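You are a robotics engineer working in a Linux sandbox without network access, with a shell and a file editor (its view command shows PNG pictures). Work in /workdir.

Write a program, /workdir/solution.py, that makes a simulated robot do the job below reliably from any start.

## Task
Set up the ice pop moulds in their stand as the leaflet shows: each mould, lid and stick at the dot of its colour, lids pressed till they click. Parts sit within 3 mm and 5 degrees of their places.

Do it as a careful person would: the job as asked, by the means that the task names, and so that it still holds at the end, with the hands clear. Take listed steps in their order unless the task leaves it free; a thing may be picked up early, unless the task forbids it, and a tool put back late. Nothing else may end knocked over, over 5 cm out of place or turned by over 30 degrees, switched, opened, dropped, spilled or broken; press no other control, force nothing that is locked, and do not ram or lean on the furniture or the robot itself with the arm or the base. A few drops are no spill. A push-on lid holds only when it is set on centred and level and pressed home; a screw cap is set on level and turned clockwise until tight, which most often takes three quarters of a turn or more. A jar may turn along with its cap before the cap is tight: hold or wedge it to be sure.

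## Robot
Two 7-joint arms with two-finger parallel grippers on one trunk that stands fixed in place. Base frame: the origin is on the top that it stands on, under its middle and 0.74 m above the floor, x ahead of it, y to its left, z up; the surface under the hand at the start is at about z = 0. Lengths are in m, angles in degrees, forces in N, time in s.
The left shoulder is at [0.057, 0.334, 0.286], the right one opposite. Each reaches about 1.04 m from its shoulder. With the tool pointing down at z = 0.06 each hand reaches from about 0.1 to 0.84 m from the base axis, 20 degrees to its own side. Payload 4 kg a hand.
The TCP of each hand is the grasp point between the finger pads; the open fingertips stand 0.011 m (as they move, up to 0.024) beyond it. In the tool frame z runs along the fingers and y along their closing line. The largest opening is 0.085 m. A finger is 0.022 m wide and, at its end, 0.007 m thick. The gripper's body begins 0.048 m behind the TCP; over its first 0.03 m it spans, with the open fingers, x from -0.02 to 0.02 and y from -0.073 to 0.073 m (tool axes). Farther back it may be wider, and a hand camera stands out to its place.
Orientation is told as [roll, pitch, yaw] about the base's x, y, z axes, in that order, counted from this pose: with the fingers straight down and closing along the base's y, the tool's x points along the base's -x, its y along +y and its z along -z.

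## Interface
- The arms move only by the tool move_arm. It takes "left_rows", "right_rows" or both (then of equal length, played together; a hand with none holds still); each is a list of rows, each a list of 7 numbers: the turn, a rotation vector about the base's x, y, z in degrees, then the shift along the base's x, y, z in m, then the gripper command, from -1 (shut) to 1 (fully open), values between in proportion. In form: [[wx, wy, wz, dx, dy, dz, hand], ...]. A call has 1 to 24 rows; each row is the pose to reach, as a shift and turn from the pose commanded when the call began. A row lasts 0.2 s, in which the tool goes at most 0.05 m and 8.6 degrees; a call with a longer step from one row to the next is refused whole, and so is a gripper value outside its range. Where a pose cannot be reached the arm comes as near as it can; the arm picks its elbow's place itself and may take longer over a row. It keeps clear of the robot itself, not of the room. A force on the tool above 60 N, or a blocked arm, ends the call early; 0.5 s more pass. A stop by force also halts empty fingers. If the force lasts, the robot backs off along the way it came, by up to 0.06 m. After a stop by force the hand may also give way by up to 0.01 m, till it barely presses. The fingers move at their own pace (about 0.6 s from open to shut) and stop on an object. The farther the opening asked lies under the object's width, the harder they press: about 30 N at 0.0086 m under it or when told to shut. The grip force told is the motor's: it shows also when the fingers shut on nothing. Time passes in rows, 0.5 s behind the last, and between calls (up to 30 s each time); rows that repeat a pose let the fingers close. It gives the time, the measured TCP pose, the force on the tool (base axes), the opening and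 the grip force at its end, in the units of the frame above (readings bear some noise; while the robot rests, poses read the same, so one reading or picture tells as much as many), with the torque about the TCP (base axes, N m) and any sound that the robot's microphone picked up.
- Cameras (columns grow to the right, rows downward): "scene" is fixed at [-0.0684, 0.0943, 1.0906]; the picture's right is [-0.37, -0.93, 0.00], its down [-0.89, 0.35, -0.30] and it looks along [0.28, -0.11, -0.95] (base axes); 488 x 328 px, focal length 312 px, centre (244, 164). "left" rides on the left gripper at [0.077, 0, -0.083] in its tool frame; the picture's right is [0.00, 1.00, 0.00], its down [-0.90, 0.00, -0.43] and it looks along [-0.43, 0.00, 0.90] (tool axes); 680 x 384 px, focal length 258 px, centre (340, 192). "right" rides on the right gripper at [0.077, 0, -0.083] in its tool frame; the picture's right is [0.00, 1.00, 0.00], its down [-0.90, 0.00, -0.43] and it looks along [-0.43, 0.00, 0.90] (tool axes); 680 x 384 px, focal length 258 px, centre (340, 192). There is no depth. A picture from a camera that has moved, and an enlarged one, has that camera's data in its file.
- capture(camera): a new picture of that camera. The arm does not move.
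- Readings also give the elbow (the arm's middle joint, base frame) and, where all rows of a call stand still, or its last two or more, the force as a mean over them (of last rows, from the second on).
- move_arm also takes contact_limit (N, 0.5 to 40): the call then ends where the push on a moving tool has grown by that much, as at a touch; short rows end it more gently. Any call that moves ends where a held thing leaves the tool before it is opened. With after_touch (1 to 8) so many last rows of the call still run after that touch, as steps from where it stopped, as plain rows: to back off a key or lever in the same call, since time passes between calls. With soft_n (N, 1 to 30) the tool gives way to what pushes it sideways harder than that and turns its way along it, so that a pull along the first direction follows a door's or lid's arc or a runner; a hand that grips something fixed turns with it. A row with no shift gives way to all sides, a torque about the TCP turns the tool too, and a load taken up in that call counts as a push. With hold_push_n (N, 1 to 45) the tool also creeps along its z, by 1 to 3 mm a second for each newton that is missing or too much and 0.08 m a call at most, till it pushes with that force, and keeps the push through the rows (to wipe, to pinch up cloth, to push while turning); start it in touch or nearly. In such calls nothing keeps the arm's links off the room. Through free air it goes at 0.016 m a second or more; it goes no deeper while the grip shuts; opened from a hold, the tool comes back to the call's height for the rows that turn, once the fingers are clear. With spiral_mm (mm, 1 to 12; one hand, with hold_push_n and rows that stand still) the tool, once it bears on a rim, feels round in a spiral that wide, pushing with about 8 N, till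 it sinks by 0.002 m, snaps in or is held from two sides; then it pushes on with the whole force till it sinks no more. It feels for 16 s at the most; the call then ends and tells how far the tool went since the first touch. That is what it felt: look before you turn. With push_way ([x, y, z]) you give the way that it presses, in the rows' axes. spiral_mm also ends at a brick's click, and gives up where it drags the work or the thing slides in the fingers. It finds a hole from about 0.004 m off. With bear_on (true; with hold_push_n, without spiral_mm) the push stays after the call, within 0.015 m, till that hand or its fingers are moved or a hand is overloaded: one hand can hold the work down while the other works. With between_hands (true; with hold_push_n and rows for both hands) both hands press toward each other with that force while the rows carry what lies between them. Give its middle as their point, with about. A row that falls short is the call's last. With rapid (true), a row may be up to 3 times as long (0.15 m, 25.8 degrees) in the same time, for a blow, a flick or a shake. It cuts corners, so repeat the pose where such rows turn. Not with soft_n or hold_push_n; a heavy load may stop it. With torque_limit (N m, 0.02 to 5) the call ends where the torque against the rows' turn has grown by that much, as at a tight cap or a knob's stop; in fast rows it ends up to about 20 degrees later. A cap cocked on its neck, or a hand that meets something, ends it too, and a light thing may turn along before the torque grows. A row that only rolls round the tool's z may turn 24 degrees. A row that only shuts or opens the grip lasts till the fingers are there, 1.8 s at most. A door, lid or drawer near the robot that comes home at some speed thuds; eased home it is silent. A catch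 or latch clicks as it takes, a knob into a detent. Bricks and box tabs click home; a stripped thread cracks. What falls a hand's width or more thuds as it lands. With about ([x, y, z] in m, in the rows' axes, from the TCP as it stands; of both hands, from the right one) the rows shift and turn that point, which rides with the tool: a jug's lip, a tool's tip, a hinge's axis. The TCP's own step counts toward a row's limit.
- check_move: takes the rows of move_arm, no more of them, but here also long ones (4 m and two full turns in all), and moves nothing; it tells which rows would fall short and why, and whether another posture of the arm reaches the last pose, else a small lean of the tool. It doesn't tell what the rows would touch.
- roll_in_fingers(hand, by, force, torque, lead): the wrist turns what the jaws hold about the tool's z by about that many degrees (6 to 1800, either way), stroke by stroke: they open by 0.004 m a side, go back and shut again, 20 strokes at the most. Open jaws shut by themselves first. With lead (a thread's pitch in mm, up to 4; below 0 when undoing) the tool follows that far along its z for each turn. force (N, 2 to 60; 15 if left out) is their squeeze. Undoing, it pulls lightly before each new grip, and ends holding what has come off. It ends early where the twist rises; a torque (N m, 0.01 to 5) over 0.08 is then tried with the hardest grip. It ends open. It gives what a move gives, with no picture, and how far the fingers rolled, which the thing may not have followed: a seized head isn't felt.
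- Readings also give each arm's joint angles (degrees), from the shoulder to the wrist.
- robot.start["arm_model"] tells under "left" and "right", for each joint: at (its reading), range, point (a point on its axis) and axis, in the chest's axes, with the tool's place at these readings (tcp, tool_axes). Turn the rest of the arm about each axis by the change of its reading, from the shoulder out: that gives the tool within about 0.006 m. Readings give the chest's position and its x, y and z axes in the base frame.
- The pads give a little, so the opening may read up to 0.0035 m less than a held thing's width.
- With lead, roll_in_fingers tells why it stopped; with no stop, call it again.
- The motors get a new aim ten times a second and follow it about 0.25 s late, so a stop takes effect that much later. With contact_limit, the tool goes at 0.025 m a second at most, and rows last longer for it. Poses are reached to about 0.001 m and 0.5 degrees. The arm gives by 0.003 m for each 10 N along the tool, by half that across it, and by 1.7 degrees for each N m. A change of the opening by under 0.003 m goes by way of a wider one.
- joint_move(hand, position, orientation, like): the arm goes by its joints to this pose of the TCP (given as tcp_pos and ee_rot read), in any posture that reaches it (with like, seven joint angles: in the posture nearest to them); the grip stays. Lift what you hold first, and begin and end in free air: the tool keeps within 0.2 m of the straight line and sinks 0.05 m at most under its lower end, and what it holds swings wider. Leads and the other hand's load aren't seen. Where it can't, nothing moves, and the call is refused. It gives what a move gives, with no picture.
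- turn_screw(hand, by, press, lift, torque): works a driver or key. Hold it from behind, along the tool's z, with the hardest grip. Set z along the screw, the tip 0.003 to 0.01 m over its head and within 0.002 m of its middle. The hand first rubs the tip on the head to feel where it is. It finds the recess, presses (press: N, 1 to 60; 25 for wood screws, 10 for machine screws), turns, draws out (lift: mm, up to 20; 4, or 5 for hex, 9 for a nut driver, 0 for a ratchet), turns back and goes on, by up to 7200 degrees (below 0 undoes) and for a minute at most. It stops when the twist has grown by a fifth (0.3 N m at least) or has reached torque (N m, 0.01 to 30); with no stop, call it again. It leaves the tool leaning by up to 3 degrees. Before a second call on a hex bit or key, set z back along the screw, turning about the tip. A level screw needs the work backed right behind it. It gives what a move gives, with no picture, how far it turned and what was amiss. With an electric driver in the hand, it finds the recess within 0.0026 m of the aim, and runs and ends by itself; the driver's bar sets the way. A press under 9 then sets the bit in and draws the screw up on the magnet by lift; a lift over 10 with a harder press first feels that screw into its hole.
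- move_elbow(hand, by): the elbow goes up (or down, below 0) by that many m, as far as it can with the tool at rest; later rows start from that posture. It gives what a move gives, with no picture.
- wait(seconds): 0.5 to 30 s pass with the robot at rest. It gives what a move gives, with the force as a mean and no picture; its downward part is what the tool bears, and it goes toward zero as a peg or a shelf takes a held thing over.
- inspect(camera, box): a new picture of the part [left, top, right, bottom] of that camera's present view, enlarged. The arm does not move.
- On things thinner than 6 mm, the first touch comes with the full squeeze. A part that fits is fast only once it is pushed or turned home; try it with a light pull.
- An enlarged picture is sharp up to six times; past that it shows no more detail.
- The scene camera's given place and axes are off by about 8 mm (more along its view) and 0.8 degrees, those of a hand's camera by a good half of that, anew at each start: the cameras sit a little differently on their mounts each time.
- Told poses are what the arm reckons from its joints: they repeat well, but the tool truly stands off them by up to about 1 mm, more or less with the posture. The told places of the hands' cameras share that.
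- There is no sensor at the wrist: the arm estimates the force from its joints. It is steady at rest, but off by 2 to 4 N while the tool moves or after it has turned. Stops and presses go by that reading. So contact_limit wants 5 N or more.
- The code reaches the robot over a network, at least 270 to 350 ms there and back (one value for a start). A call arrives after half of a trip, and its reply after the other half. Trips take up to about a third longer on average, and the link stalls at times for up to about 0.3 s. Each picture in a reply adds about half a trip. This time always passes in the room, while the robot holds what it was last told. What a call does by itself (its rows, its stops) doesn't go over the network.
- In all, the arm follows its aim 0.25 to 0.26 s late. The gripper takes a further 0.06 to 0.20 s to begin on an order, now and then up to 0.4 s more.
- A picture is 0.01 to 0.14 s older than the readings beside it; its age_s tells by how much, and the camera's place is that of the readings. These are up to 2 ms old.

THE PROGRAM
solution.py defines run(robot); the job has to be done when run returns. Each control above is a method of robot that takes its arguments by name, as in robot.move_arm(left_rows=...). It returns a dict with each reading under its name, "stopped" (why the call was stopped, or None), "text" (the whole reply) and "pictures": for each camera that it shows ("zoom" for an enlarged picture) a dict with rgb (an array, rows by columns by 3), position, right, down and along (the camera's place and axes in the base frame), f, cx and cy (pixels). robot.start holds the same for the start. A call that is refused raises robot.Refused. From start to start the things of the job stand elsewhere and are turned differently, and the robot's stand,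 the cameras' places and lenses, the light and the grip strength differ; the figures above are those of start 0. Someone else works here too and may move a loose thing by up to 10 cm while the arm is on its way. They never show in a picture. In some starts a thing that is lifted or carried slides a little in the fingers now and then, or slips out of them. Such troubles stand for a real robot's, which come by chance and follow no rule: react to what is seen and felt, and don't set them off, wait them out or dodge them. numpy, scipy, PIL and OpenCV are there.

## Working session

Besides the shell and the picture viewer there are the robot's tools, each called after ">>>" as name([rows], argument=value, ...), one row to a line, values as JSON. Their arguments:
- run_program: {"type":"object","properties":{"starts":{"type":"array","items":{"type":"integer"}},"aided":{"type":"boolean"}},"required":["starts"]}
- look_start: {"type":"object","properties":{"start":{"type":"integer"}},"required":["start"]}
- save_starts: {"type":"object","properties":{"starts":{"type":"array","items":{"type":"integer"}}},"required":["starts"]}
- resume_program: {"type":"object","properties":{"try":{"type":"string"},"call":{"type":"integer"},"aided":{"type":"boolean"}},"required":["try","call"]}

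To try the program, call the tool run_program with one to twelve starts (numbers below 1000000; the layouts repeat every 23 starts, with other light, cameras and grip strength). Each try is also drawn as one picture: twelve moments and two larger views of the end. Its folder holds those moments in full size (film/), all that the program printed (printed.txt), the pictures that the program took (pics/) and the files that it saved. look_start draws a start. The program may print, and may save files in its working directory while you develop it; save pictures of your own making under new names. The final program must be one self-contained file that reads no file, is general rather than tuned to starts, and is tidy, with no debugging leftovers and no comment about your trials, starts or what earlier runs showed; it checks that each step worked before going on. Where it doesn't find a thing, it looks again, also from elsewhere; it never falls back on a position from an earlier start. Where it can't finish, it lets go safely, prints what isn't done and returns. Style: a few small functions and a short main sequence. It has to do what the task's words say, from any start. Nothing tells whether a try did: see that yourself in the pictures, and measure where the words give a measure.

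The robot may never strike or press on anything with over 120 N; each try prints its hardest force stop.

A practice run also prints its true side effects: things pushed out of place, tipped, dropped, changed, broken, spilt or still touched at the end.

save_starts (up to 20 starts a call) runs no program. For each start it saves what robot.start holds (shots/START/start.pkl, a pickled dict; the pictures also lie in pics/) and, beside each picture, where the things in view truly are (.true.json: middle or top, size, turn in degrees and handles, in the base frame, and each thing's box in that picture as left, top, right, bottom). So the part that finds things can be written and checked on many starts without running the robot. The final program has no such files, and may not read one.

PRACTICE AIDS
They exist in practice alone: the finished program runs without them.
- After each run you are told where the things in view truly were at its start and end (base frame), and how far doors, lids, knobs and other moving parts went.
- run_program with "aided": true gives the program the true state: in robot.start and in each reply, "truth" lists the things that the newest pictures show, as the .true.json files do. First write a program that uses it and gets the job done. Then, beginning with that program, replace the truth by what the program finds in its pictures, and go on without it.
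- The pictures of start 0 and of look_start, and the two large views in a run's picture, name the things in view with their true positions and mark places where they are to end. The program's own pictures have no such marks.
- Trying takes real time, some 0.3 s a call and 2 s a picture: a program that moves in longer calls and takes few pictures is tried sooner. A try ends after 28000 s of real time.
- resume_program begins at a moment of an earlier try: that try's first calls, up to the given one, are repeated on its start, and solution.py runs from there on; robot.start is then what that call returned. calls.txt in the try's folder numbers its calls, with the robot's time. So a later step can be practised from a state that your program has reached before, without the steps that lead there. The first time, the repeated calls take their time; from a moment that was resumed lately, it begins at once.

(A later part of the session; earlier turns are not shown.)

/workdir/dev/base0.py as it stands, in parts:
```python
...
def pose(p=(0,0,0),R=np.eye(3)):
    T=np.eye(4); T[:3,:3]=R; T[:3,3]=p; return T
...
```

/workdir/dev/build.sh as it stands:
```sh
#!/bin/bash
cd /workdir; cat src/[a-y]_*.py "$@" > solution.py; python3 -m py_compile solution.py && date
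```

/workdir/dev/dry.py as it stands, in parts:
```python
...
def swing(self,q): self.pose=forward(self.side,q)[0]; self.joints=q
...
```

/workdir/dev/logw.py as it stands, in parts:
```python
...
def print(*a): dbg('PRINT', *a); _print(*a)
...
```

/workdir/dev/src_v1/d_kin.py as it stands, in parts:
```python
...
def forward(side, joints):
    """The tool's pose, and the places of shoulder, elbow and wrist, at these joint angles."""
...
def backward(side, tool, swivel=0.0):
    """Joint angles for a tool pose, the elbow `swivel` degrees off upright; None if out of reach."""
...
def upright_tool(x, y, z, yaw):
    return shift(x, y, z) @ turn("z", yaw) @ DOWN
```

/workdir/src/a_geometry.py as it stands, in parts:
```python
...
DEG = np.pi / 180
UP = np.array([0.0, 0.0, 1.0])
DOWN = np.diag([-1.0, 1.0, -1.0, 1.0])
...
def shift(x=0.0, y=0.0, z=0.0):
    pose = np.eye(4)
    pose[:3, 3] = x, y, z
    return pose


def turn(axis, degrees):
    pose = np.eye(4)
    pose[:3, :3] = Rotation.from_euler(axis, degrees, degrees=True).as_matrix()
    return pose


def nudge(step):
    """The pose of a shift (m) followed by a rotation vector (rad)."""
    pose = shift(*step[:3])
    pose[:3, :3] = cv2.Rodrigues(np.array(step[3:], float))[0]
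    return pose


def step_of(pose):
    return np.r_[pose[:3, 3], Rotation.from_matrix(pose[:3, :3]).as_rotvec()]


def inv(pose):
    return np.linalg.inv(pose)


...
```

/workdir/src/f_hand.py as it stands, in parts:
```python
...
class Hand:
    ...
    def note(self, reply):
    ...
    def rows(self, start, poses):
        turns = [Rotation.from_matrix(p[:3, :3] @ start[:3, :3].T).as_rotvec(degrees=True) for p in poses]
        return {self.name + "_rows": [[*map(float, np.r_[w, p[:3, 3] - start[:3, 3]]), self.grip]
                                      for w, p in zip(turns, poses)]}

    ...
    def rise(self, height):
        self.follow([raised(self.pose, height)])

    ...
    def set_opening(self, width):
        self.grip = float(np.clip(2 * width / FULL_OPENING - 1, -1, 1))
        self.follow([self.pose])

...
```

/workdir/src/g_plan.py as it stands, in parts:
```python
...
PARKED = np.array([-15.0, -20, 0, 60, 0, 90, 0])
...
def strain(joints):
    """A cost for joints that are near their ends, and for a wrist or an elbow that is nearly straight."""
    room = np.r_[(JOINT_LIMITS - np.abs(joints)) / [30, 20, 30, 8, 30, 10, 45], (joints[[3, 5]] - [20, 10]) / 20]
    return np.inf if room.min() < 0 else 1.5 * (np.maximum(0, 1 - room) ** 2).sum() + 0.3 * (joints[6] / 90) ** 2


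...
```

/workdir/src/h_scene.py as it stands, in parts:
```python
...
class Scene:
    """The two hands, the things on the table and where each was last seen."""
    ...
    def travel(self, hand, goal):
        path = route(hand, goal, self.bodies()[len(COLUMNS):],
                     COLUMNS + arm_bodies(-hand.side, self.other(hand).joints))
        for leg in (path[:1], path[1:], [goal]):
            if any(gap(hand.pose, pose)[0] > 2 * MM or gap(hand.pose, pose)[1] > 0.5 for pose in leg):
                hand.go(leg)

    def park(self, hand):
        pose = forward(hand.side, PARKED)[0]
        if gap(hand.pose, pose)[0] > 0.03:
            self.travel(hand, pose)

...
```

View /workdir/runs/013_start5/film.png

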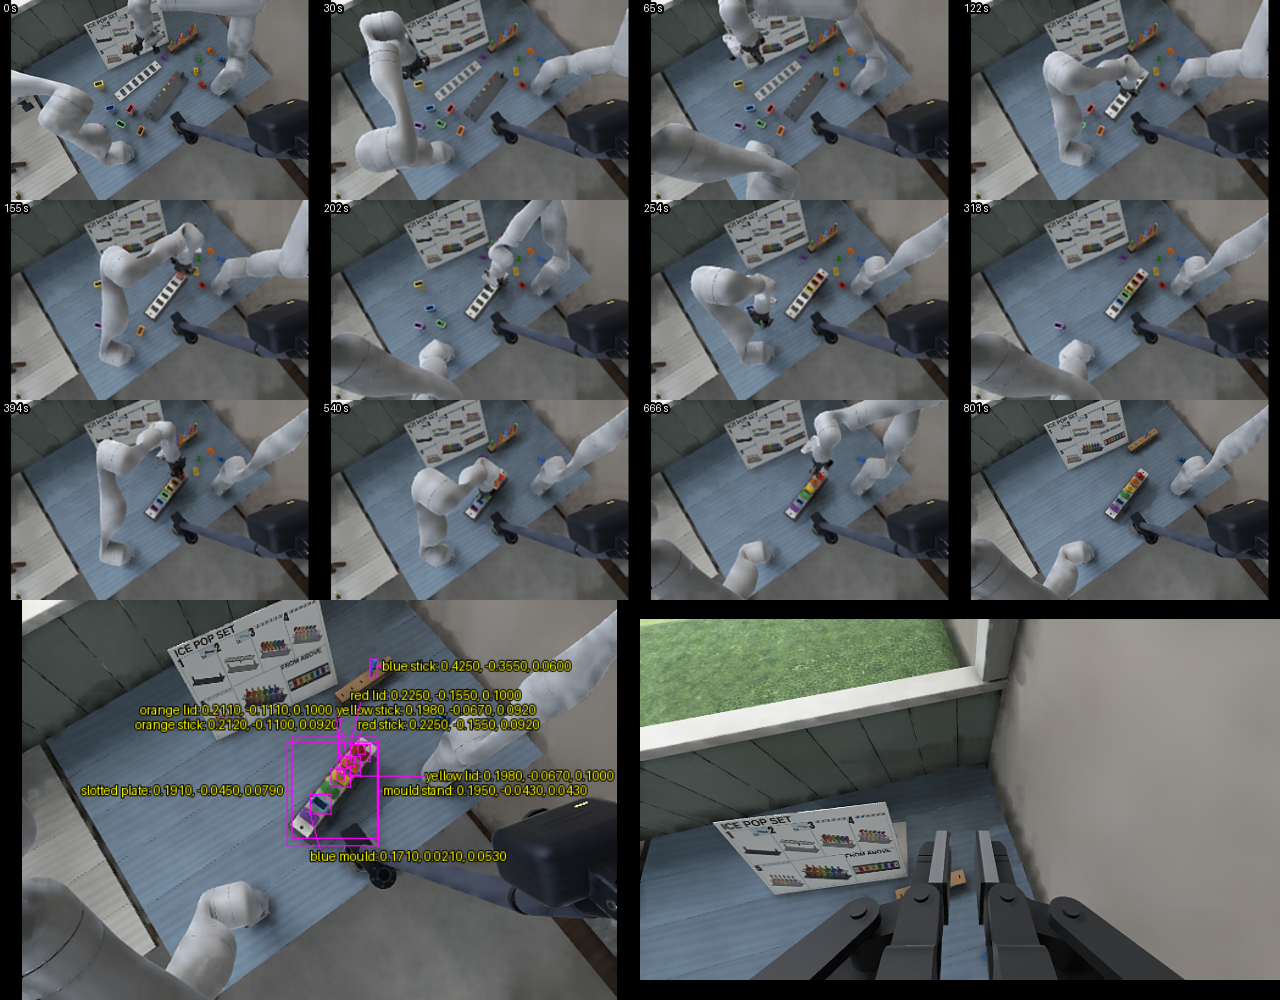

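```bash
cd /workdir && cat > dev/x1.py <<'E'

import pickle
def run(robot):
    sc=Scene(robot); out=[]
    for hand in sc.hands:
        hand.rise(0.4 - hand.pose[2, 3]); hand.set_opening(0.04)
    for hand in sorted(sc.hands, key=lambda h: -h.side * h.pose[1, 3]): hand.swing(PARKED)
    h=sc.hands[1]; rnd=np.random.default_rng(1)
    h.swing(backward(-1,upright_tool(.35,0,.35,0)))
    shown=0
    for k in range(240):
        kind=k%3; c=np.array([[.06,.33],[0,0],[.06,-.33]][kind])
        a=rnd.uniform(*[(-80,10),(-70,60),(-20,70)][kind])*DEG; d=np.array([np.cos(a),np.sin(a),0])
        z=rnd.uniform(.035,.25); lean=rnd.uniform(*[(0,30),(0,30),(25,45)][kind])
        R=nudge(np.r_[0,0,0,np.cross(UP,d)*lean*DEG])@turn('z',rnd.uniform(-180,180))@DOWN
        A=shift(*c,z)@shift(*(d*.22))@R; B=shift(*c,z)@shift(*(d*.04))@R
        q=backward(-1,A)
        if q is None or strain(q)>3: continue
        steps=np.linspace(h.joints,q,10)[1:]; P=[forward(-1,j)[0] for j in steps]+[A@nudge(step_of(inv(A)@B)*s) for s in np.linspace(0,1,13)[1:]]
        r=robot.check_move(**h.rows(h.pose,P)); out.append((kind,P,r['text']))
        if shown<2: print(r.keys(),r['text'][:900]); shown+=1
    pickle.dump(out,open('probe.pkl','wb'))
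    sc.outline=None
    for i in range(2):
        sc.park(h); print('parked',h.joints)
        sc.travel(h,upright_tool(.33,-.4,.3,0)); print(h.joints)
    r=robot.move_elbow(hand='right',by=0.3); h.note(r); print(r['t'],h.joints,r['text'].splitlines()[-3:])
    r=robot.move_elbow(hand='right',by=-0.02); h.note(r); print(r['t'],h.joints)
    r=robot.move_elbow(hand='right',by=0.3); h.note(r); print(r['t'],h.joints,h.pose[:3,3])
    r=robot.move_elbow(hand='right',by=0.3); h.note(r); print(r['t'],h.joints,h.pose[:3,3])
E
dev/build.sh dev/x1.py
```

```text
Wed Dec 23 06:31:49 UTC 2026
```

>>> run_program(starts=[4], aided=true)

```text
start 4: the program ran to its end; ended at 123 s after 211 calls; force stops 0; side effects: none; picture: runs/014_start4/film.png
truly, at the start (base frame, m): mould stand middle [0.228, -0.066, 0.043], turned -92.0 degrees; slotted plate middle [0.39, -0.08, 0.005], turned -90.0 degrees; red mould middle [0.383, 0.119, 0.042], turned 61.0 degrees; red stick middle [0.456, -0.462, 0.06], turned -99.0 degrees; orange mould middle [0.111, 0.056, 0.042], turned 160.0 degrees; orange stick middle [0.467, -0.388, 0.06], turned -99.0 degrees; yellow mould middle [0.36, 0.271, 0.042], turned -41.0 degrees; yellow stick middle [0.45, -0.495, 0.06], turned -99.0 degrees; green mould middle [0.08, 0.199, 0.042], turned -132.0 degrees; green stick middle [0.478, -0.315, 0.06], turned -99.0 degrees; blue mould middle [0.26, 0.157, 0.042], turned -45.0 degrees; blue stick middle [0.461, -0.425, 0.06], turned -99.0 degrees; purple mould middle [0.243, 0.319, 0.042], turned -60.0 degrees; purple stick middle [0.472, -0.352, 0.06], turned -99.0 degrees; red lid middle [0.28, -0.302, 0.011], turned -27.0 degrees; orange lid middle [0.385,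 -0.521, 0.011], turned 4.0 degrees
truly, at the end (base frame, m): mould stand middle [0.228, -0.066, 0.043], turned -92.0 degrees; slotted plate middle [0.39, -0.08, 0.005], turned -90.0 degrees; red mould middle [0.383, 0.119, 0.042], turned 61.0 degrees; red stick middle [0.456, -0.462, 0.06], turned -99.0 degrees; orange mould middle [0.111, 0.056, 0.042], turned 160.0 degrees; orange stick middle [0.467, -0.388, 0.06], turned -99.0 degrees; yellow mould middle [0.36, 0.271, 0.042], turned -41.0 degrees; yellow stick middle [0.45, -0.495, 0.06], turned -99.0 degrees; green mould middle [0.08, 0.199, 0.042], turned -132.0 degrees; green stick middle [0.478, -0.315, 0.06], turned -99.0 degrees; blue mould middle [0.26, 0.157, 0.042], turned -45.0 degrees; blue stick middle [0.461, -0.425, 0.06], turned -99.0 degrees; purple mould middle [0.243, 0.319, 0.042], turned -60.0 degrees; purple stick middle [0.472, -0.352, 0.06], turned -99.0 degrees; red lid middle [0.28, -0.302, 0.011], turned -27.0 degrees; orange lid middle [0.385, -0.521, 0.011], turned 4.0 degrees
dict_keys(['stopped', 'text', 'right hand would fall short', 'truth', 'pictures']) right hand would fall short: row 9, 10, 11, 12, 13, 14, 15, 16, 17, 18, 19, 20, 21 (row 9: joint 6, 7 at its end (1 is at the shoulder); short by 0.005 m and 51.0 degrees; no clear posture reaches the last pose from here)
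dict_keys(['stopped', 'text', 'every row is in reach', 'truth', 'pictures']) every row is in reach
parked [ 11.3 -20.8   6.1  60.3  16.7  91.6 -11.5]
[   5.5   -3.6   18.9  111.3    1.4   72.  -166.9]
parked [ 11.6 -20.8   5.9  60.4  17.2  91.7 -11.6]
[   5.8   -3.6   19.2  111.3    1.4   72.  -167.1]
114.9 [   5.8   -3.5   19.3  111.2    1.4   72.  -166.9] ['right hand out of reach, approached as far as the arm can: row 1', 'chest position: [-0.0, 0.0, 0.2859]', 'chest axes: [[1.0, 0.0, 0.0], [0.0, 1.0, 0.0], [0.0, 0.0, 1.0]]']
119.9 [-109.7  -16.7  -74.2  109.2  -16.4   75.9 -139.7]
121.5 [ -97.2   -6.7  -73.4  109.2   -6.6   72.7 -154. ] [ 0.3302 -0.4003  0.3   ]
122.6 [ -97.3   -6.7  -73.4  109.2   -6.6   72.7 -154. ] [ 0.3302 -0.4003  0.3   ]
```

```bash
cd /workdir && ls src dev runs | head -100 && wc -l src/*.py && cat src/a_geometry.py src/b_parts.py
```

```text
dev:
a.png
b.png
ba.py
base0.py
build.sh
c1.py
cal0.pkl
cols.pkl
dry.py
e1.py
e2.py
e3.py
e4.py
ev.py
f1.py
f2.py
f3.py
f4.py
f5.py
k1.py
layouts.png
logw.py
m0a.png
m0b.png
m1a.png
m1b.png
m2a.png
m2b.png
mont.py
nv.py
ov.py
parts_param.py
plan_test.py
r1.py
r2.py
r3.py
r4.py
r5.py
r6.py
r7.py
replay.py
src_v1
t1.py
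t15.py
t2.py
t3.py
t4.py
t5.py
t6.py
tools.py
truth.py
view.py
x1.py

runs:
002_start1
004_start0
005_start0
006_start0
007_start0
009_start0
009_start13
009_start15
009_start7
010_start0
010_start17
010_start3
011_start0
011_start17
012_start0
012_start17
013_start1
013_start10
013_start12
013_start15
013_start2
013_start3
013_start4
013_start5
013_start7
013_start9
014_start4

src:
a_geometry.py
b_parts.py
c_fit.py
d_kin.py
e_search.py
f_hand.py
g_plan.py
h_scene.py
i_work.py
  176 src/a_geometry.py
   73 src/b_parts.py
  223 src/c_fit.py
   56 src/d_kin.py
  131 src/e_search.py
   96 src/f_hand.py
  166 src/g_plan.py
  142 src/h_scene.py
  177 src/i_work.py
 1240 total
import collections
import functools
import itertools

import cv2
import numpy as np
from scipy.ndimage import gaussian_filter1d, maximum_filter1d
from scipy.optimize import linear_sum_assignment
from scipy.spatial import ConvexHull
from scipy.spatial.transform import Rotation

MM = 0.001
DEG = np.pi / 180
UP = np.array([0.0, 0.0, 1.0])
DOWN = np.diag([-1.0, 1.0, -1.0, 1.0])


# ---------------------------------------------------------------- poses

def shift(x=0.0, y=0.0, z=0.0):
    pose = np.eye(4)
    pose[:3, 3] = x, y, z
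    return pose


def turn(axis, degrees):
    pose = np.eye(4)
    pose[:3, :3] = Rotation.from_euler(axis, degrees, degrees=True).as_matrix()
    return pose


def nudge(step):
    """The pose of a shift (m) followed by a rotation vector (rad)."""
    pose = shift(*step[:3])
    pose[:3, :3] = cv2.Rodrigues(np.array(step[3:], float))[0]
    return pose


def step_of(pose):
    return np.r_[pose[:3, 3], Rotation.from_matrix(pose[:3, :3]).as_rotvec()]


def inv(pose):
    return np.linalg.inv(pose)


def apply(pose, points):
    return points @ pose[:3, :3].T + pose[:3, 3]


def unit(vectors):
    return vectors / (np.linalg.norm(vectors, axis=-1, keepdims=True) + 1e-12)


def raised(pose, height):
    return shift(z=height) @ pose


def yaw_of(pose):
    return np.arctan2(pose[1, 0], pose[0, 0]) / DEG


def tilt_of(pose):
    return np.arccos(np.clip(pose[2, 2], -1, 1)) / DEG


def gap(a, b):
    """Distance (m) and angle (degrees) between two poses."""
    step = step_of(inv(a) @ b)
    return np.linalg.norm(step[:3]), np.linalg.norm(step[3:]) / DEG


# ---------------------------------------------------------------- shapes

def ring(z, size_x, size_y, radius=0.0, x=0.0, y=0.0):
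    """Corners of a level rounded rectangle that is given in mm."""
    count = 1 if radius == 0 else 3 if 2 * radius < min(size_x, size_y) else 6
    points = []
    for quarter, (sx, sy) in enumerate([(1, 1), (-1, 1), (-1, -1), (1, -1)]):
        share = np.linspace(0, 1, count) if count == 3 else (np.arange(count) + 0.5) / count
        for angle in (quarter + share) * np.pi / 2:
            points.append([x + sx * (size_x / 2 - radius) + radius * np.cos(angle),
                           y + sy * (size_y / 2 - radius) + radius * np.sin(angle), z])
    return np.array(points) * MM


class Solid:
    """A convex body between two rings; `rims` tells which of them show as edges."""

    def __init__(self, low, high, rims=(True, True)):
        self.low, self.high, self.rims = low, high, rims
        self.points = np.vstack([low, high])
        self.planes = np.unique(ConvexHull(self.points).equations.round(7), axis=0)
        normals = unit(np.cross(np.roll(low, -1, axis=0) - low, high - low))
        self.sides = normals * np.sign(((low - self.points.mean(0)) * normals).sum(1))[:, None]

    def outline(self, eye):
        """The side edges that form the outline as seen from `eye`."""
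        facing = ((eye - self.low) * self.sides).sum(1) > 0
        edges = facing != np.roll(facing, 1)
        return self.low[edges], self.high[edges]

    def hides(self, eye, points, margin):
        near = self.planes[:, :3] @ eye + self.planes[:, 3] - margin
        far = points @ self.planes[:, :3].T + self.planes[:, 3] - margin
        crossing = near / np.where(near == far, 1e-12, near - far)
        enter = np.where(near > 0, np.where(far < 0, crossing, 2.0), 0.0).max(1)
        leave = np.where((near <= 0) & (far > 0), crossing, 1.0).min(1)
        return enter < leave


def block(z0, z1, size_x, size_y, radius=0.0, x=0.0, y=0.0, rims=(True, True)):
    return Solid(ring(z0, size_x, size_y, radius, x, y), ring(z1, size_x, size_y, radius, x, y), rims)


def along(starts, ends, spacing):
    """Evenly spread points on line segments, with the segments' directions."""
    counts = np.maximum(1, np.round(np.linalg.norm(ends - starts, axis=1) / spacing)).astype(int)
    which = np.repeat(np.arange(len(counts)), counts)
    share = np.concatenate([(np.arange(n) + 0.5) / n for n in counts] + [[]])
    return starts[which] + share[:, None] * (ends - starts)[which], unit(ends - starts)[which]


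class Shape:
    """A thing as convex solids, with `marks`: the rings of holes and prints on its top faces."""

    def __init__(self, solids, marks=(), spacing=1.2 * MM):
        self.solids, self.marks, self.spacing = solids, list(marks), spacing
        self.points = np.vstack([s.points for s in solids])
        self.middle = (self.points.min(0) + self.points.max(0)) / 2
        self.half = np.ptp(self.points, axis=0) / 2
        self.radius = np.linalg.norm(self.half)
        rings = [r for s in solids for r, shows in zip((s.low, s.high), s.rims) if shows] + self.marks
        self.rims = along(np.vstack(rings), np.vstack([np.roll(r, -1, axis=0) for r in rings]), spacing)

    def hides(self, eye, points, margin):
        return np.any([s.hides(eye, points, margin) for s in self.solids], axis=0)

    def distance(self, points):
        """How far the points lie outside the shape, at the least; below zero inside it."""
        return np.min([(points @ s.planes[:, :3].T + s.planes[:, 3]).max(-1) for s in self.solids], axis=0)

    def edges(self, eye):
        """Points on the edges that are visible from `eye`, and the edges' directions."""
        sides = [along(*s.outline(eye), 1.5 * self.spacing) for s in self.solids]
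        points, directions = (np.vstack(column) for column in zip(self.rims, *sides))
        free = ~self.hides(eye, points + unit(eye - points) * 0.4 * MM, -0.02 * MM)
        return points[free], directions[free]

    def skin(self):
        """Points all over the surface; the thinner a solid, the closer they lie."""
        points = []
        for s in self.solids:
            spacing = np.clip(0.45 * np.ptp(s.points, axis=0).min(), 6 * MM, 18 * MM)
            for share in np.linspace(0, 1, int(np.linalg.norm(s.high - s.low, axis=1).max() / spacing) + 2):
                level = s.low + share * (s.high - s.low)
                points += [level, along(level, np.roll(level, -1, axis=0), spacing)[0], level.mean(0)]
        return np.vstack(points)

    def core(self):
        """Points spread through the inside."""
        volumes, random = np.array([ConvexHull(s.points).volume for s in self.solids]), np.random.default_rng(0)
        points = []
        for s in random.choice(self.solids, 150, p=volumes / volumes.sum()):
            level = s.low + random.uniform(0.1, 0.9) * (s.high - s.low)
            rim = random.dirichlet([1, 1]) @ np.roll(level, random.integers(len(level)), axis=0)[:2]
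            points.append(level.mean(0) + 0.85 * np.sqrt(random.uniform()) * (rim - level.mean(0)))
        return np.array(points)


def joined(bodies):
    """One shape made of (shape, pose) pairs."""
    return Shape([Solid(apply(pose, s.low), apply(pose, s.high), s.rims) for shape, pose in bodies for s in shape.solids],
                 [apply(pose, mark) for shape, pose in bodies for mark in shape.marks], 3 * MM)


# ---------------------------------------------------------------- the things of the job (mm)

COLOURS = ("red", "orange", "yellow", "green", "blue", "purple")
SLOT_X = [46.0 * (i - 2.5) for i in range(6)]
POST_X, POST_Y = (-150.0, 150.0), 4.0


def post(x):
    return [block(8, 74, 16, 16, 8, x, POST_Y, rims=(False, True)),
            block(74, 83.5, 9.2, 9.2, 4.6, x, POST_Y, rims=(False, False)),
            Solid(ring(83.5, 9.2, 9.2, 4.6, x, POST_Y), ring(86, 6, 6, 3, x, POST_Y), (False, True))]


STAND = Shape([block(0, 6.5, 332, 92, rims=(False, True)), *post(POST_X[0]), *post(POST_X[1])],
              [ring(8.2, 16.3, 16.3, 8.15, x, -35) for x in SLOT_X], 3 * MM)
PLATE = Shape([block(0, 9, 324, 58, rims=(False, True))],
              [ring(9, 25.6, 45.6, x=x) for x in SLOT_X] + [ring(9, 10.2, 10.2, 5.1, x) for x in POST_X], 3 * MM)
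MOULD = Shape([Solid(ring(0, 19.5, 38.3, 3), ring(72, 24.1, 43.6, 3), (True, False)), block(72, 84, 29, 50, 3.6)],
              [ring(84, 19.4, 39.4, 1.8)])
LID = Shape([block(0, 6, 18.5, 37.5, 2, rims=(True, False)), block(6, 10, 29, 50, 3),
             block(10, 22, 14, 24, 2.8, rims=(False, True))], [ring(22, 7, 14.4, 0.8)], 0.9 * MM)
STICK = Shape([Solid(ring(0, 1, 5.7), ring(4, 2.1, 9.7), (True, False)),
               block(4, 74, 2.1, 9.7, rims=(False, False)), block(74, 77, 10, 20, 2),
               block(77, 105.5, 6.4, 14, 2, rims=(False, False)),
               Solid(ring(105.5, 6.4, 14, 2), ring(110, 5, 9.8, 1.5), (False, True))], (), 0.9 * MM)
BLOCK = Shape([block(0, 38.5, 217, 40.4, rims=(False, True))], (), 3 * MM)
LEAFLET = Shape([Solid(ring(0, 421, 1), ring(264, 421, 1, y=149))], (), 8 * MM)

DOTS = np.array([[x, -35, 8.2] for x in SLOT_X]) * MM
STICK_BEDS = [shift(x * MM, 0, 5 * MM) for x in np.linspace(-91.5, 91.5, 6)]


# ---------------------------------------------------------------- the robot's own bodies (mm)

MOUNT = shift(0.0769, 0, -0.0833) @ turn("y", -25.5) @ turn("z", 90)
FULL_OPENING = 0.085
HAND_BACK = Shape([block(-165, -90, 78, 78, 39), block(-116, -75, 66, 28, x=66), block(-120, -75, 30, 44, x=-45),
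                   block(-166, -129, 52, 92, x=55)])
BALL = Shape([block(-50, 50, 110, 110, 55)])
COLUMNS = [(Shape([block(0, 125, 110, 110, 55), block(125, 1100, 44, 44, 22)]), np.eye(4)),
           *[(Shape([block(0, 150, 96, 96, 48), block(150, 340, 112, 112, 56)]), shift(0.06, y)) for y in (0.33, -0.33)]]


def tip_reach(opening):
    """How far the fingertips stand beyond the TCP; they swing on an arc."""
    return 0.0244 + np.sqrt(0.05715 ** 2 - (opening / 2 - 0.0065) ** 2) - 0.05715


def pads(opening):
    """The two finger pads, each a rubber layer on a plate with rounded tips."""
    solids, middle = [], tip_reach(opening) / MM - 18.75
    for side, layer in itertools.product((-1, 1), ((0, 1.55), (1.55, 6.6))):
        faces = [np.vstack([ring(side * (opening / MM / 2 + depth), 22, 37.5, radius, y=middle)[half]
                            for radius, half in ((4.4, slice(0, 6)), (0.1, slice(6, 12)))])[:, [0, 2, 1]]
                 for depth in layer]
        solids.append(Solid(*faces, (layer[0] == 0, True)))
    return Shape(solids)


@functools.lru_cache(None)
def fingers(opening_mm):
    """The fingers with their linkage, and the palm."""
    half, tip = opening_mm / 2, tip_reach(opening_mm * MM) / MM
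    solids = [block(-90, -62, 40, 90)]
    for side in (-1, 1):
        solids += [block(tip - 37.5, tip, 22, 6.6, y=side * (half + 3.3)),
                   block(tip - 37.5, tip - 6.5, 16, 6.4, y=side * (half + 9.8)),
                   block(tip - 57, tip - 35.5, 28, 32, y=side * (half + 16)),
                   Solid(ring(-66, 39, 60, y=side * 41), ring(tip - 46, 39, 32, y=side * (half + 17))),
                   block(-90, -66, 39, 40, y=side * 51)]
    return Shape(solids, (), 5 * MM)
```

```bash
cd /workdir && cat src/c_fit.py src/d_kin.py
```

```text
# ---------------------------------------------------------------- pictures

WOOD, LIGHT, GREY, DARK, TABLE, OTHER = range(6, 12)
HUES = [(-22, 13, 0.3), (13, 37, 0.4), (37, 75, 0.33), (85, 165, 0.27), (200, 235, 0.36), (245, 315, 0.25)]
TABLE_RGB = np.array([97.0, 112.0, 130.0])


class View:
    """A picture with its camera; `screens` are the (shape, pose) pairs that block its sight."""

    def __init__(self, picture):
        self.rgb = np.asarray(picture["rgb"])
        self.f = picture["f"]
        self.centre = np.array([picture["cx"], picture["cy"]]) - 0.5
        axes = np.array([picture["right"], picture["down"], picture["along"]], float).T
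        self.told = shift(*picture["position"])
        self.told[:3, :3] = Rotation.from_matrix(axes).as_matrix()
        self.camera, self.tool = self.told, self.told @ inv(MOUNT)
        self.smooth = cv2.GaussianBlur(self.rgb.astype(np.float32), (0, 0), 0.8)
        self.screens, self.labels = [], None

    def classify(self, balance):
        """Labels each pixel with a part's colour, or as WOOD, LIGHT, GREY, DARK, TABLE or OTHER."""
        colours = cv2.GaussianBlur(self.rgb.astype(np.float32), (0, 0), 0.5) * np.float32(balance / 255)
        hue, saturation, value = cv2.split(cv2.cvtColor(colours, cv2.COLOR_RGB2HSV))
        hue = (hue + 30) % 360 - 30
        self.labels = np.full(hue.shape, OTHER, np.uint8)
        self.labels[(abs(hue - 212) < 22) & (saturation > 0.15)] = TABLE
        self.labels[saturation < 0.17] = np.select([value > 0.5, value > 0.36], [LIGHT, GREY], DARK)[saturation < 0.17]
        for label, (low, high, least) in enumerate(HUES):
            self.labels[(hue >= low) & (hue < high) & (saturation > least) & (value > 0.1)] = label
        self.labels[(abs(hue - 33) < 4.5) & (abs(saturation - 0.38) < 0.14)] = WOOD

    def silhouette(self, bodies):
        """The pixels that some (shape, pose) pairs cover."""
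        mask = np.zeros(self.rgb.shape[:2], np.uint8)
        frame = np.float32([[0, 0], [1, 0], [1, 1], [0, 1]]) * np.float32(mask.shape[::-1]) * 1.2 - 20
        for shape, pose in bodies:
            for solid in shape.solids:
                points = apply(pose, solid.points)
                depth = (points - self.camera[:3, 3]) @ self.camera[:3, 2] - 5 * MM
                i, j = np.nonzero((depth[:, None] > 0) & (depth <= 0))
                cuts = points[i] + (points[j] - points[i]) * (depth[i] / (depth[i] - depth[j]))[:, None]
                pixels = self.project(np.vstack([points[depth > 0], cuts]))
                if len(pixels):
                    hull = np.float32(cv2.convexHull(np.float32(pixels)))
                    area, hull = cv2.intersectConvexConvex(hull, frame)
                    if area > 0:
                        cv2.fillConvexPoly(mask, np.rint(hull * 4).astype(np.int32), 1, shift=2)
        return mask > 0

    def project(self, points):
        local = apply(inv(self.camera), points)
        return self.f * local[..., :2] / np.maximum(local[..., 2:], 1e-3) + self.centre

    def holds(self, pixels, border=0):
        size = np.array(self.rgb.shape[1::-1])
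        return ((pixels >= border) & (pixels <= size - 1 - border)).all(-1)

    def shows(self, points, screens=()):
        """Which of the points lie in the picture with nothing known in front of them."""
        eye, free = self.camera[:3, 3], self.holds(self.project(points), 3)
        rays = unit(points - eye)
        for shape, pose in [*self.screens, *screens]:
            near = free & (np.linalg.norm(np.cross(rays, apply(pose, shape.middle) - eye), axis=1) < shape.radius)
            if near.any():
                free[near] = ~shape.hides(apply(inv(pose), eye), apply(inv(pose), points[near]), 0.7 * MM)
        return free

    def labels_at(self, points, screens=()):
        columns, rows = np.rint(self.project(points[self.shows(points, screens)])).astype(int).T
        return self.labels[rows, columns]

    def sample(self, image, pixels):
        pixels = pixels.astype(np.float32)
        return cv2.remap(image, pixels[..., 0], pixels[..., 1], cv2.INTER_LINEAR,
                         borderMode=cv2.BORDER_REPLICATE)


class Edges:
    """A shape's visible edge points in one view, and the picture's edges found across them."""

    def __init__(self, view, shape, pose, reach, screens=()):
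        self.view = view
        eye = view.camera[:3, 3]
        points, directions = shape.edges(apply(inv(pose), eye))
        keep = view.shows(apply(pose, points), screens)
        self.points, directions = points[keep], directions[keep]
        self.pixels = view.project(apply(pose, self.points))
        tangents = unit(view.project(apply(pose, self.points + 0.2 * MM * directions)) - self.pixels)
        self.normals = tangents[:, ::-1] * [1, -1]
        self.scale = view.f / np.linalg.norm(apply(pose, shape.middle) - eye)
        self.span = int(np.clip(reach * self.scale, 3, 90)) + 2
        self.strength, self.places = self.peaks(tangents)

    def peaks(self, tangents):
        offsets = np.arange(-self.span, self.span + 1.0)
        if not len(self.points):
            return np.zeros((2, 0, len(offsets)))
        lines = self.pixels[:, None] + offsets[:, None] * self.normals[:, None]
        stride = np.clip(0.4 * MM * self.scale, 0.7, 2.0)
        colours = np.mean([self.view.sample(self.view.smooth, lines + k * stride * tangents[:, None])
                           for k in (-1, 0, 1)], axis=0)
        slope = np.linalg.norm(np.gradient(colours, axis=1), axis=2)
        before, after = np.roll(slope, 1, axis=1), np.roll(slope, -1, axis=1)
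        peak = (slope >= maximum_filter1d(slope, 3, axis=1)) & self.view.holds(lines, 1)
        peak[:, [0, -1]] = False
        fine = 0.5 * (after - before) / np.maximum(2 * slope - before - after, 1e-6)
        strength = slope ** 2 / (slope ** 2 + 3.0 ** 2) * (0.7 + 0.3 * np.minimum(slope / 20, 1))
        return np.where(peak, strength, 0.0), offsets + np.where(peak, fine, 0.0)

    def offsets(self, pose):
        """How far (pixels) each point lies off its starting place when the shape is at `pose`."""
        return ((self.view.project(apply(pose, self.points)) - self.pixels) * self.normals).sum(1)

    def slopes(self, pose, frame):
        """How the offsets change as the shape moves along and about the axes of `frame`."""
        points, camera = apply(pose, self.points), self.view.camera
        local = apply(inv(camera), points)
        across = np.c_[self.normals, -(self.normals * local[:, :2]).sum(1) / local[:, 2]] * self.view.f / local[:, 2:]
        across = across @ camera[:3, :3].T @ frame[:3, :3]
        return np.c_[across, np.cross(apply(inv(frame), points), across)]

    def match(self, pose, blur):
        """For each point the distance (pixels) to the likeliest edge, and the trust in it."""
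        misses = self.places - self.offsets(pose)[:, None]
        trust = self.strength * np.exp(-0.5 * (misses / max(blur * self.scale, 0.8)) ** 2)
        best = np.arange(len(misses)), trust.argmax(1)
        return misses[best], trust[best]

    def votes(self, pose, frame, steps, blur):
        """The support that the picture gives to each of many small steps from `pose`."""
        width = max(blur * self.scale, 0.8)
        field = np.minimum(gaussian_filter1d(self.strength, width, axis=1, mode="constant") * width * 2.5, 1)
        field[:, [0, -1]] = 0
        columns = np.float32(steps) @ np.float32(self.slopes(pose, frame).T) + (self.span + 0.5)
        columns = np.clip(columns, 0, 2 * self.span).astype(np.int32)
        return np.float32(field).take(columns + np.arange(len(field)) * field.shape[1]).sum(1)


def fit(shape, pose, views, spread, search=None, screens=(), frame=None):
    """Lays the shape's edges on those of the views.

    Returns its pose and the share of its edges that matched, among those of the direction that matched worst.
    `spread` is how far the pose may stray and `search` how far to look first, both as three
    shifts (mm) and three turns (degrees) in `frame`, or else in the shape's own frame.
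    """
    units = np.array([MM] * 3 + [DEG] * 3)
    frame = pose if frame is None else frame
    offset = inv(frame) @ pose
    if search is not None:
        search = np.array(search) * units
        arms = apply(offset, shape.points)
        travel = np.r_[search[:3], search[3:] * [np.abs(np.delete(arms, k, 1)).max() for k in range(3)]].max()
        count = 17 if np.count_nonzero(search) <= 3 else 9
        for zoom in (1.0, 3.0 / count):
            steps = np.stack(np.meshgrid(*[np.linspace(-s, s, count) * zoom if s else 0.0 for s in search]), -1)
            steps = steps.reshape(-1, 6)
            votes = sum(Edges(v, shape, frame @ offset, 1.5 * zoom * travel, screens)
                        .votes(frame @ offset, frame, steps, zoom * travel / count) for v in views)
            frame = frame @ nudge(steps[np.argmax(votes - 1e-3 * np.linalg.norm(steps, axis=1))])
    start, stiffness = frame, 1 / np.maximum(np.array(spread) * units, 1e-7) ** 2
    for blurs in ([0.8, 0.8, 0.6, 0.5], [0.4, 0.3, 0.3, 0.2]):
        edges = [Edges(v, shape, frame @ offset, 2.5 * MM, screens) for v in views]
        for blur in blurs:
            normal, pull = np.diag(stiffness), -stiffness * step_of(inv(start) @ frame)
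            for e in edges:
                misses, trust = e.match(frame @ offset, blur * MM)
                slopes = e.slopes(frame @ offset, frame)
                weighted = slopes.T * trust / (1.0 + (0.5 * MM * e.scale) ** 2)
                normal, pull = normal + weighted @ slopes, pull + weighted @ misses
            frame = frame @ nudge(np.linalg.solve(normal, pull))
    matched = np.concatenate([e.match(frame @ offset, 0.35 * MM)[1] for e in edges]) > 0.3
    weights = (np.vstack([e.normals for e in edges]) @ ring(0, 2000, 2000, 1000)[:12, :2].T) ** 2
    return frame @ offset, (matched @ weights / np.maximum(weights.sum(0), 10)).min()


def best_fit(fits):
    """The first of the (pose, share) pairs that leaves no doubt, or else the best of them."""
    best = None, -1.0
    for candidate in fits:
        best = max(best, candidate, key=lambda entry: entry[1])
        if best[1] > 0.9:
            break
    return best


def fit_pads(view, opening):
    """The camera's true place on the hand, as a correction to its told pose, and the share that matched."""
    shape = pads(opening)
    pose, share = max((fit(shape, view.tool @ shift(x * MM, 0, z * MM), [view], [6, 6, 6, 0.6, 0.6, 0.6],
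                           [5, 10, 5, 0, 0, 0]) for x in (-7, 0, 7) for z in (-7, 0, 7)), key=lambda f: f[1])
    return inv(view.told) @ view.tool @ inv(pose) @ view.told, share


def calibrate(correction, fixed, loose, views):
    """Refines a camera's correction by things of known pose and by things that lie on the table.

    `fixed` holds (shape, pose, view) triples and `loose` (shape, pose) pairs that `views` show.
    """
    start, poses = correction, [pose for _, pose in loose]
    spread = np.array([4, 4, 4, 0.5, 0.5, 0.5] + [50, 50, 0.3, 0.1, 0.1, 10] * len(loose))
    stiffness = 1 / (spread * np.tile([MM] * 3 + [DEG] * 3, len(loose) + 1)) ** 2
    for blur in (2.5, 1.5, 1.0, 0.6, 0.4, 0.3):
        strayed = [inv(start) @ correction] + [inv(a) @ b for (_, a), b in zip(loose, poses)]
        normal, pull = np.diag(stiffness), -stiffness * np.concatenate([step_of(s) for s in strayed])
        sights = [(*sight, 0) for sight in fixed]
        sights += [(loose[i][0], pose, view, i + 1) for i, pose in enumerate(poses) for view in views]
        for shape, pose, view, index in sights:
            view.camera = view.told @ correction
            edges = Edges(view, shape, pose, 5 * MM)
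            misses, trust = edges.match(pose, (blur if index else 0.3) * MM)
            slopes = np.zeros((len(misses), len(spread)))
            slopes[:, 6 * index:6 * index + 6] = edges.slopes(pose, pose)
            slopes[:, :6] = -edges.slopes(pose, view.camera)
            weighted = slopes.T * trust / (1.0 + (0.5 * MM * edges.scale) ** 2)
            normal, pull = normal + weighted @ slopes, pull + weighted @ misses
        steps = np.linalg.solve(normal, pull).reshape(-1, 6)
        correction = correction @ nudge(steps[0])
        poses = [pose @ nudge(step) for pose, step in zip(poses, steps[1:])]
    return correction


# ---------------------------------------------------------------- the arms' geometry

SIDE = {"left": 1, "right": -1}
UPPER_ARM, FOREARM, HAND = 0.4208, 0.3143, 0.3095
JOINT_LIMITS = np.array([165, 115, 165, 141, 165, 112, 160])


def shoulder(side):
    return np.array([0.06, 0.33 * side, 0.285])


def rot(axis, degrees):
    c, s = np.cos(degrees * DEG), np.sin(degrees * DEG)
    return np.array([[c, 0, s], [0, 1, 0], [-s, 0, c]] if axis == "y" else [[c, -s, 0], [s, c, 0], [0, 0, 1]])


def forward(side, joints):
    """The tool's pose, and the places of shoulder, elbow and wrist, at these joint angles."""
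    q = joints * [-side, 1, side, 1, side, 1, side]
    upper = rot("z", q[0]) @ rot("y", q[1])
    lower = upper @ rot("z", q[2]) @ rot("y", q[3])
    elbow = shoulder(side) + UPPER_ARM * upper[:, 2]
    wrist = elbow + FOREARM * lower[:, 2]
    tool = np.eye(4)
    tool[:3, :3] = lower @ rot("z", q[4]) @ rot("y", q[5]) @ rot("z", q[6] + 180)
    tool[:3, 3] = wrist + HAND * tool[:3, 2]
    return tool, np.array([shoulder(side), elbow, wrist])


def backward(side, tool, swivel=0.0):
    """Joint angles for a tool pose, the elbow `swivel` degrees off upright; None if out of reach."""
    line = tool[:3, 3] - HAND * tool[:3, 2] - shoulder(side)
    length = np.linalg.norm(line)
    if not 0.2 < length < UPPER_ARM + FOREARM - 0.012:
        return None
    ahead = line / length
    aside = unit(np.cross(UP, ahead))
    outward = np.cos(swivel * DEG) * np.cross(ahead, aside) + np.sin(swivel * DEG) * aside
    cosine = (UPPER_ARM ** 2 + length ** 2 - FOREARM ** 2) / (2 * UPPER_ARM * length)
    upper = cosine * ahead + np.sqrt(1 - cosine ** 2) * outward
    sense = 1 if upper[:2] @ ahead[:2] >= 0 else -1
    q = [np.arctan2(sense * upper[1], sense * upper[0]) / DEG, sense * np.arccos(upper[2]) / DEG]
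    frame = rot("z", q[0]) @ rot("y", q[1])
    for direction in (unit(line - UPPER_ARM * upper), tool[:3, 2]):
        x, y, z = frame.T @ direction
        q += [np.arctan2(y, x) / DEG, np.arccos(np.clip(z, -1, 1)) / DEG]
        frame = frame @ rot("z", q[-2]) @ rot("y", q[-1])
    x, y, _ = frame.T @ tool[:3, 0]
    joints = np.array(q + [np.arctan2(-y, -x) / DEG]) * [-side, 1, side, 1, side, 1, side]
    return joints if (np.abs(joints) <= JOINT_LIMITS).all() else None


def upright_tool(x, y, z, yaw):
    return shift(x, y, z) @ turn("z", yaw) @ DOWN
```

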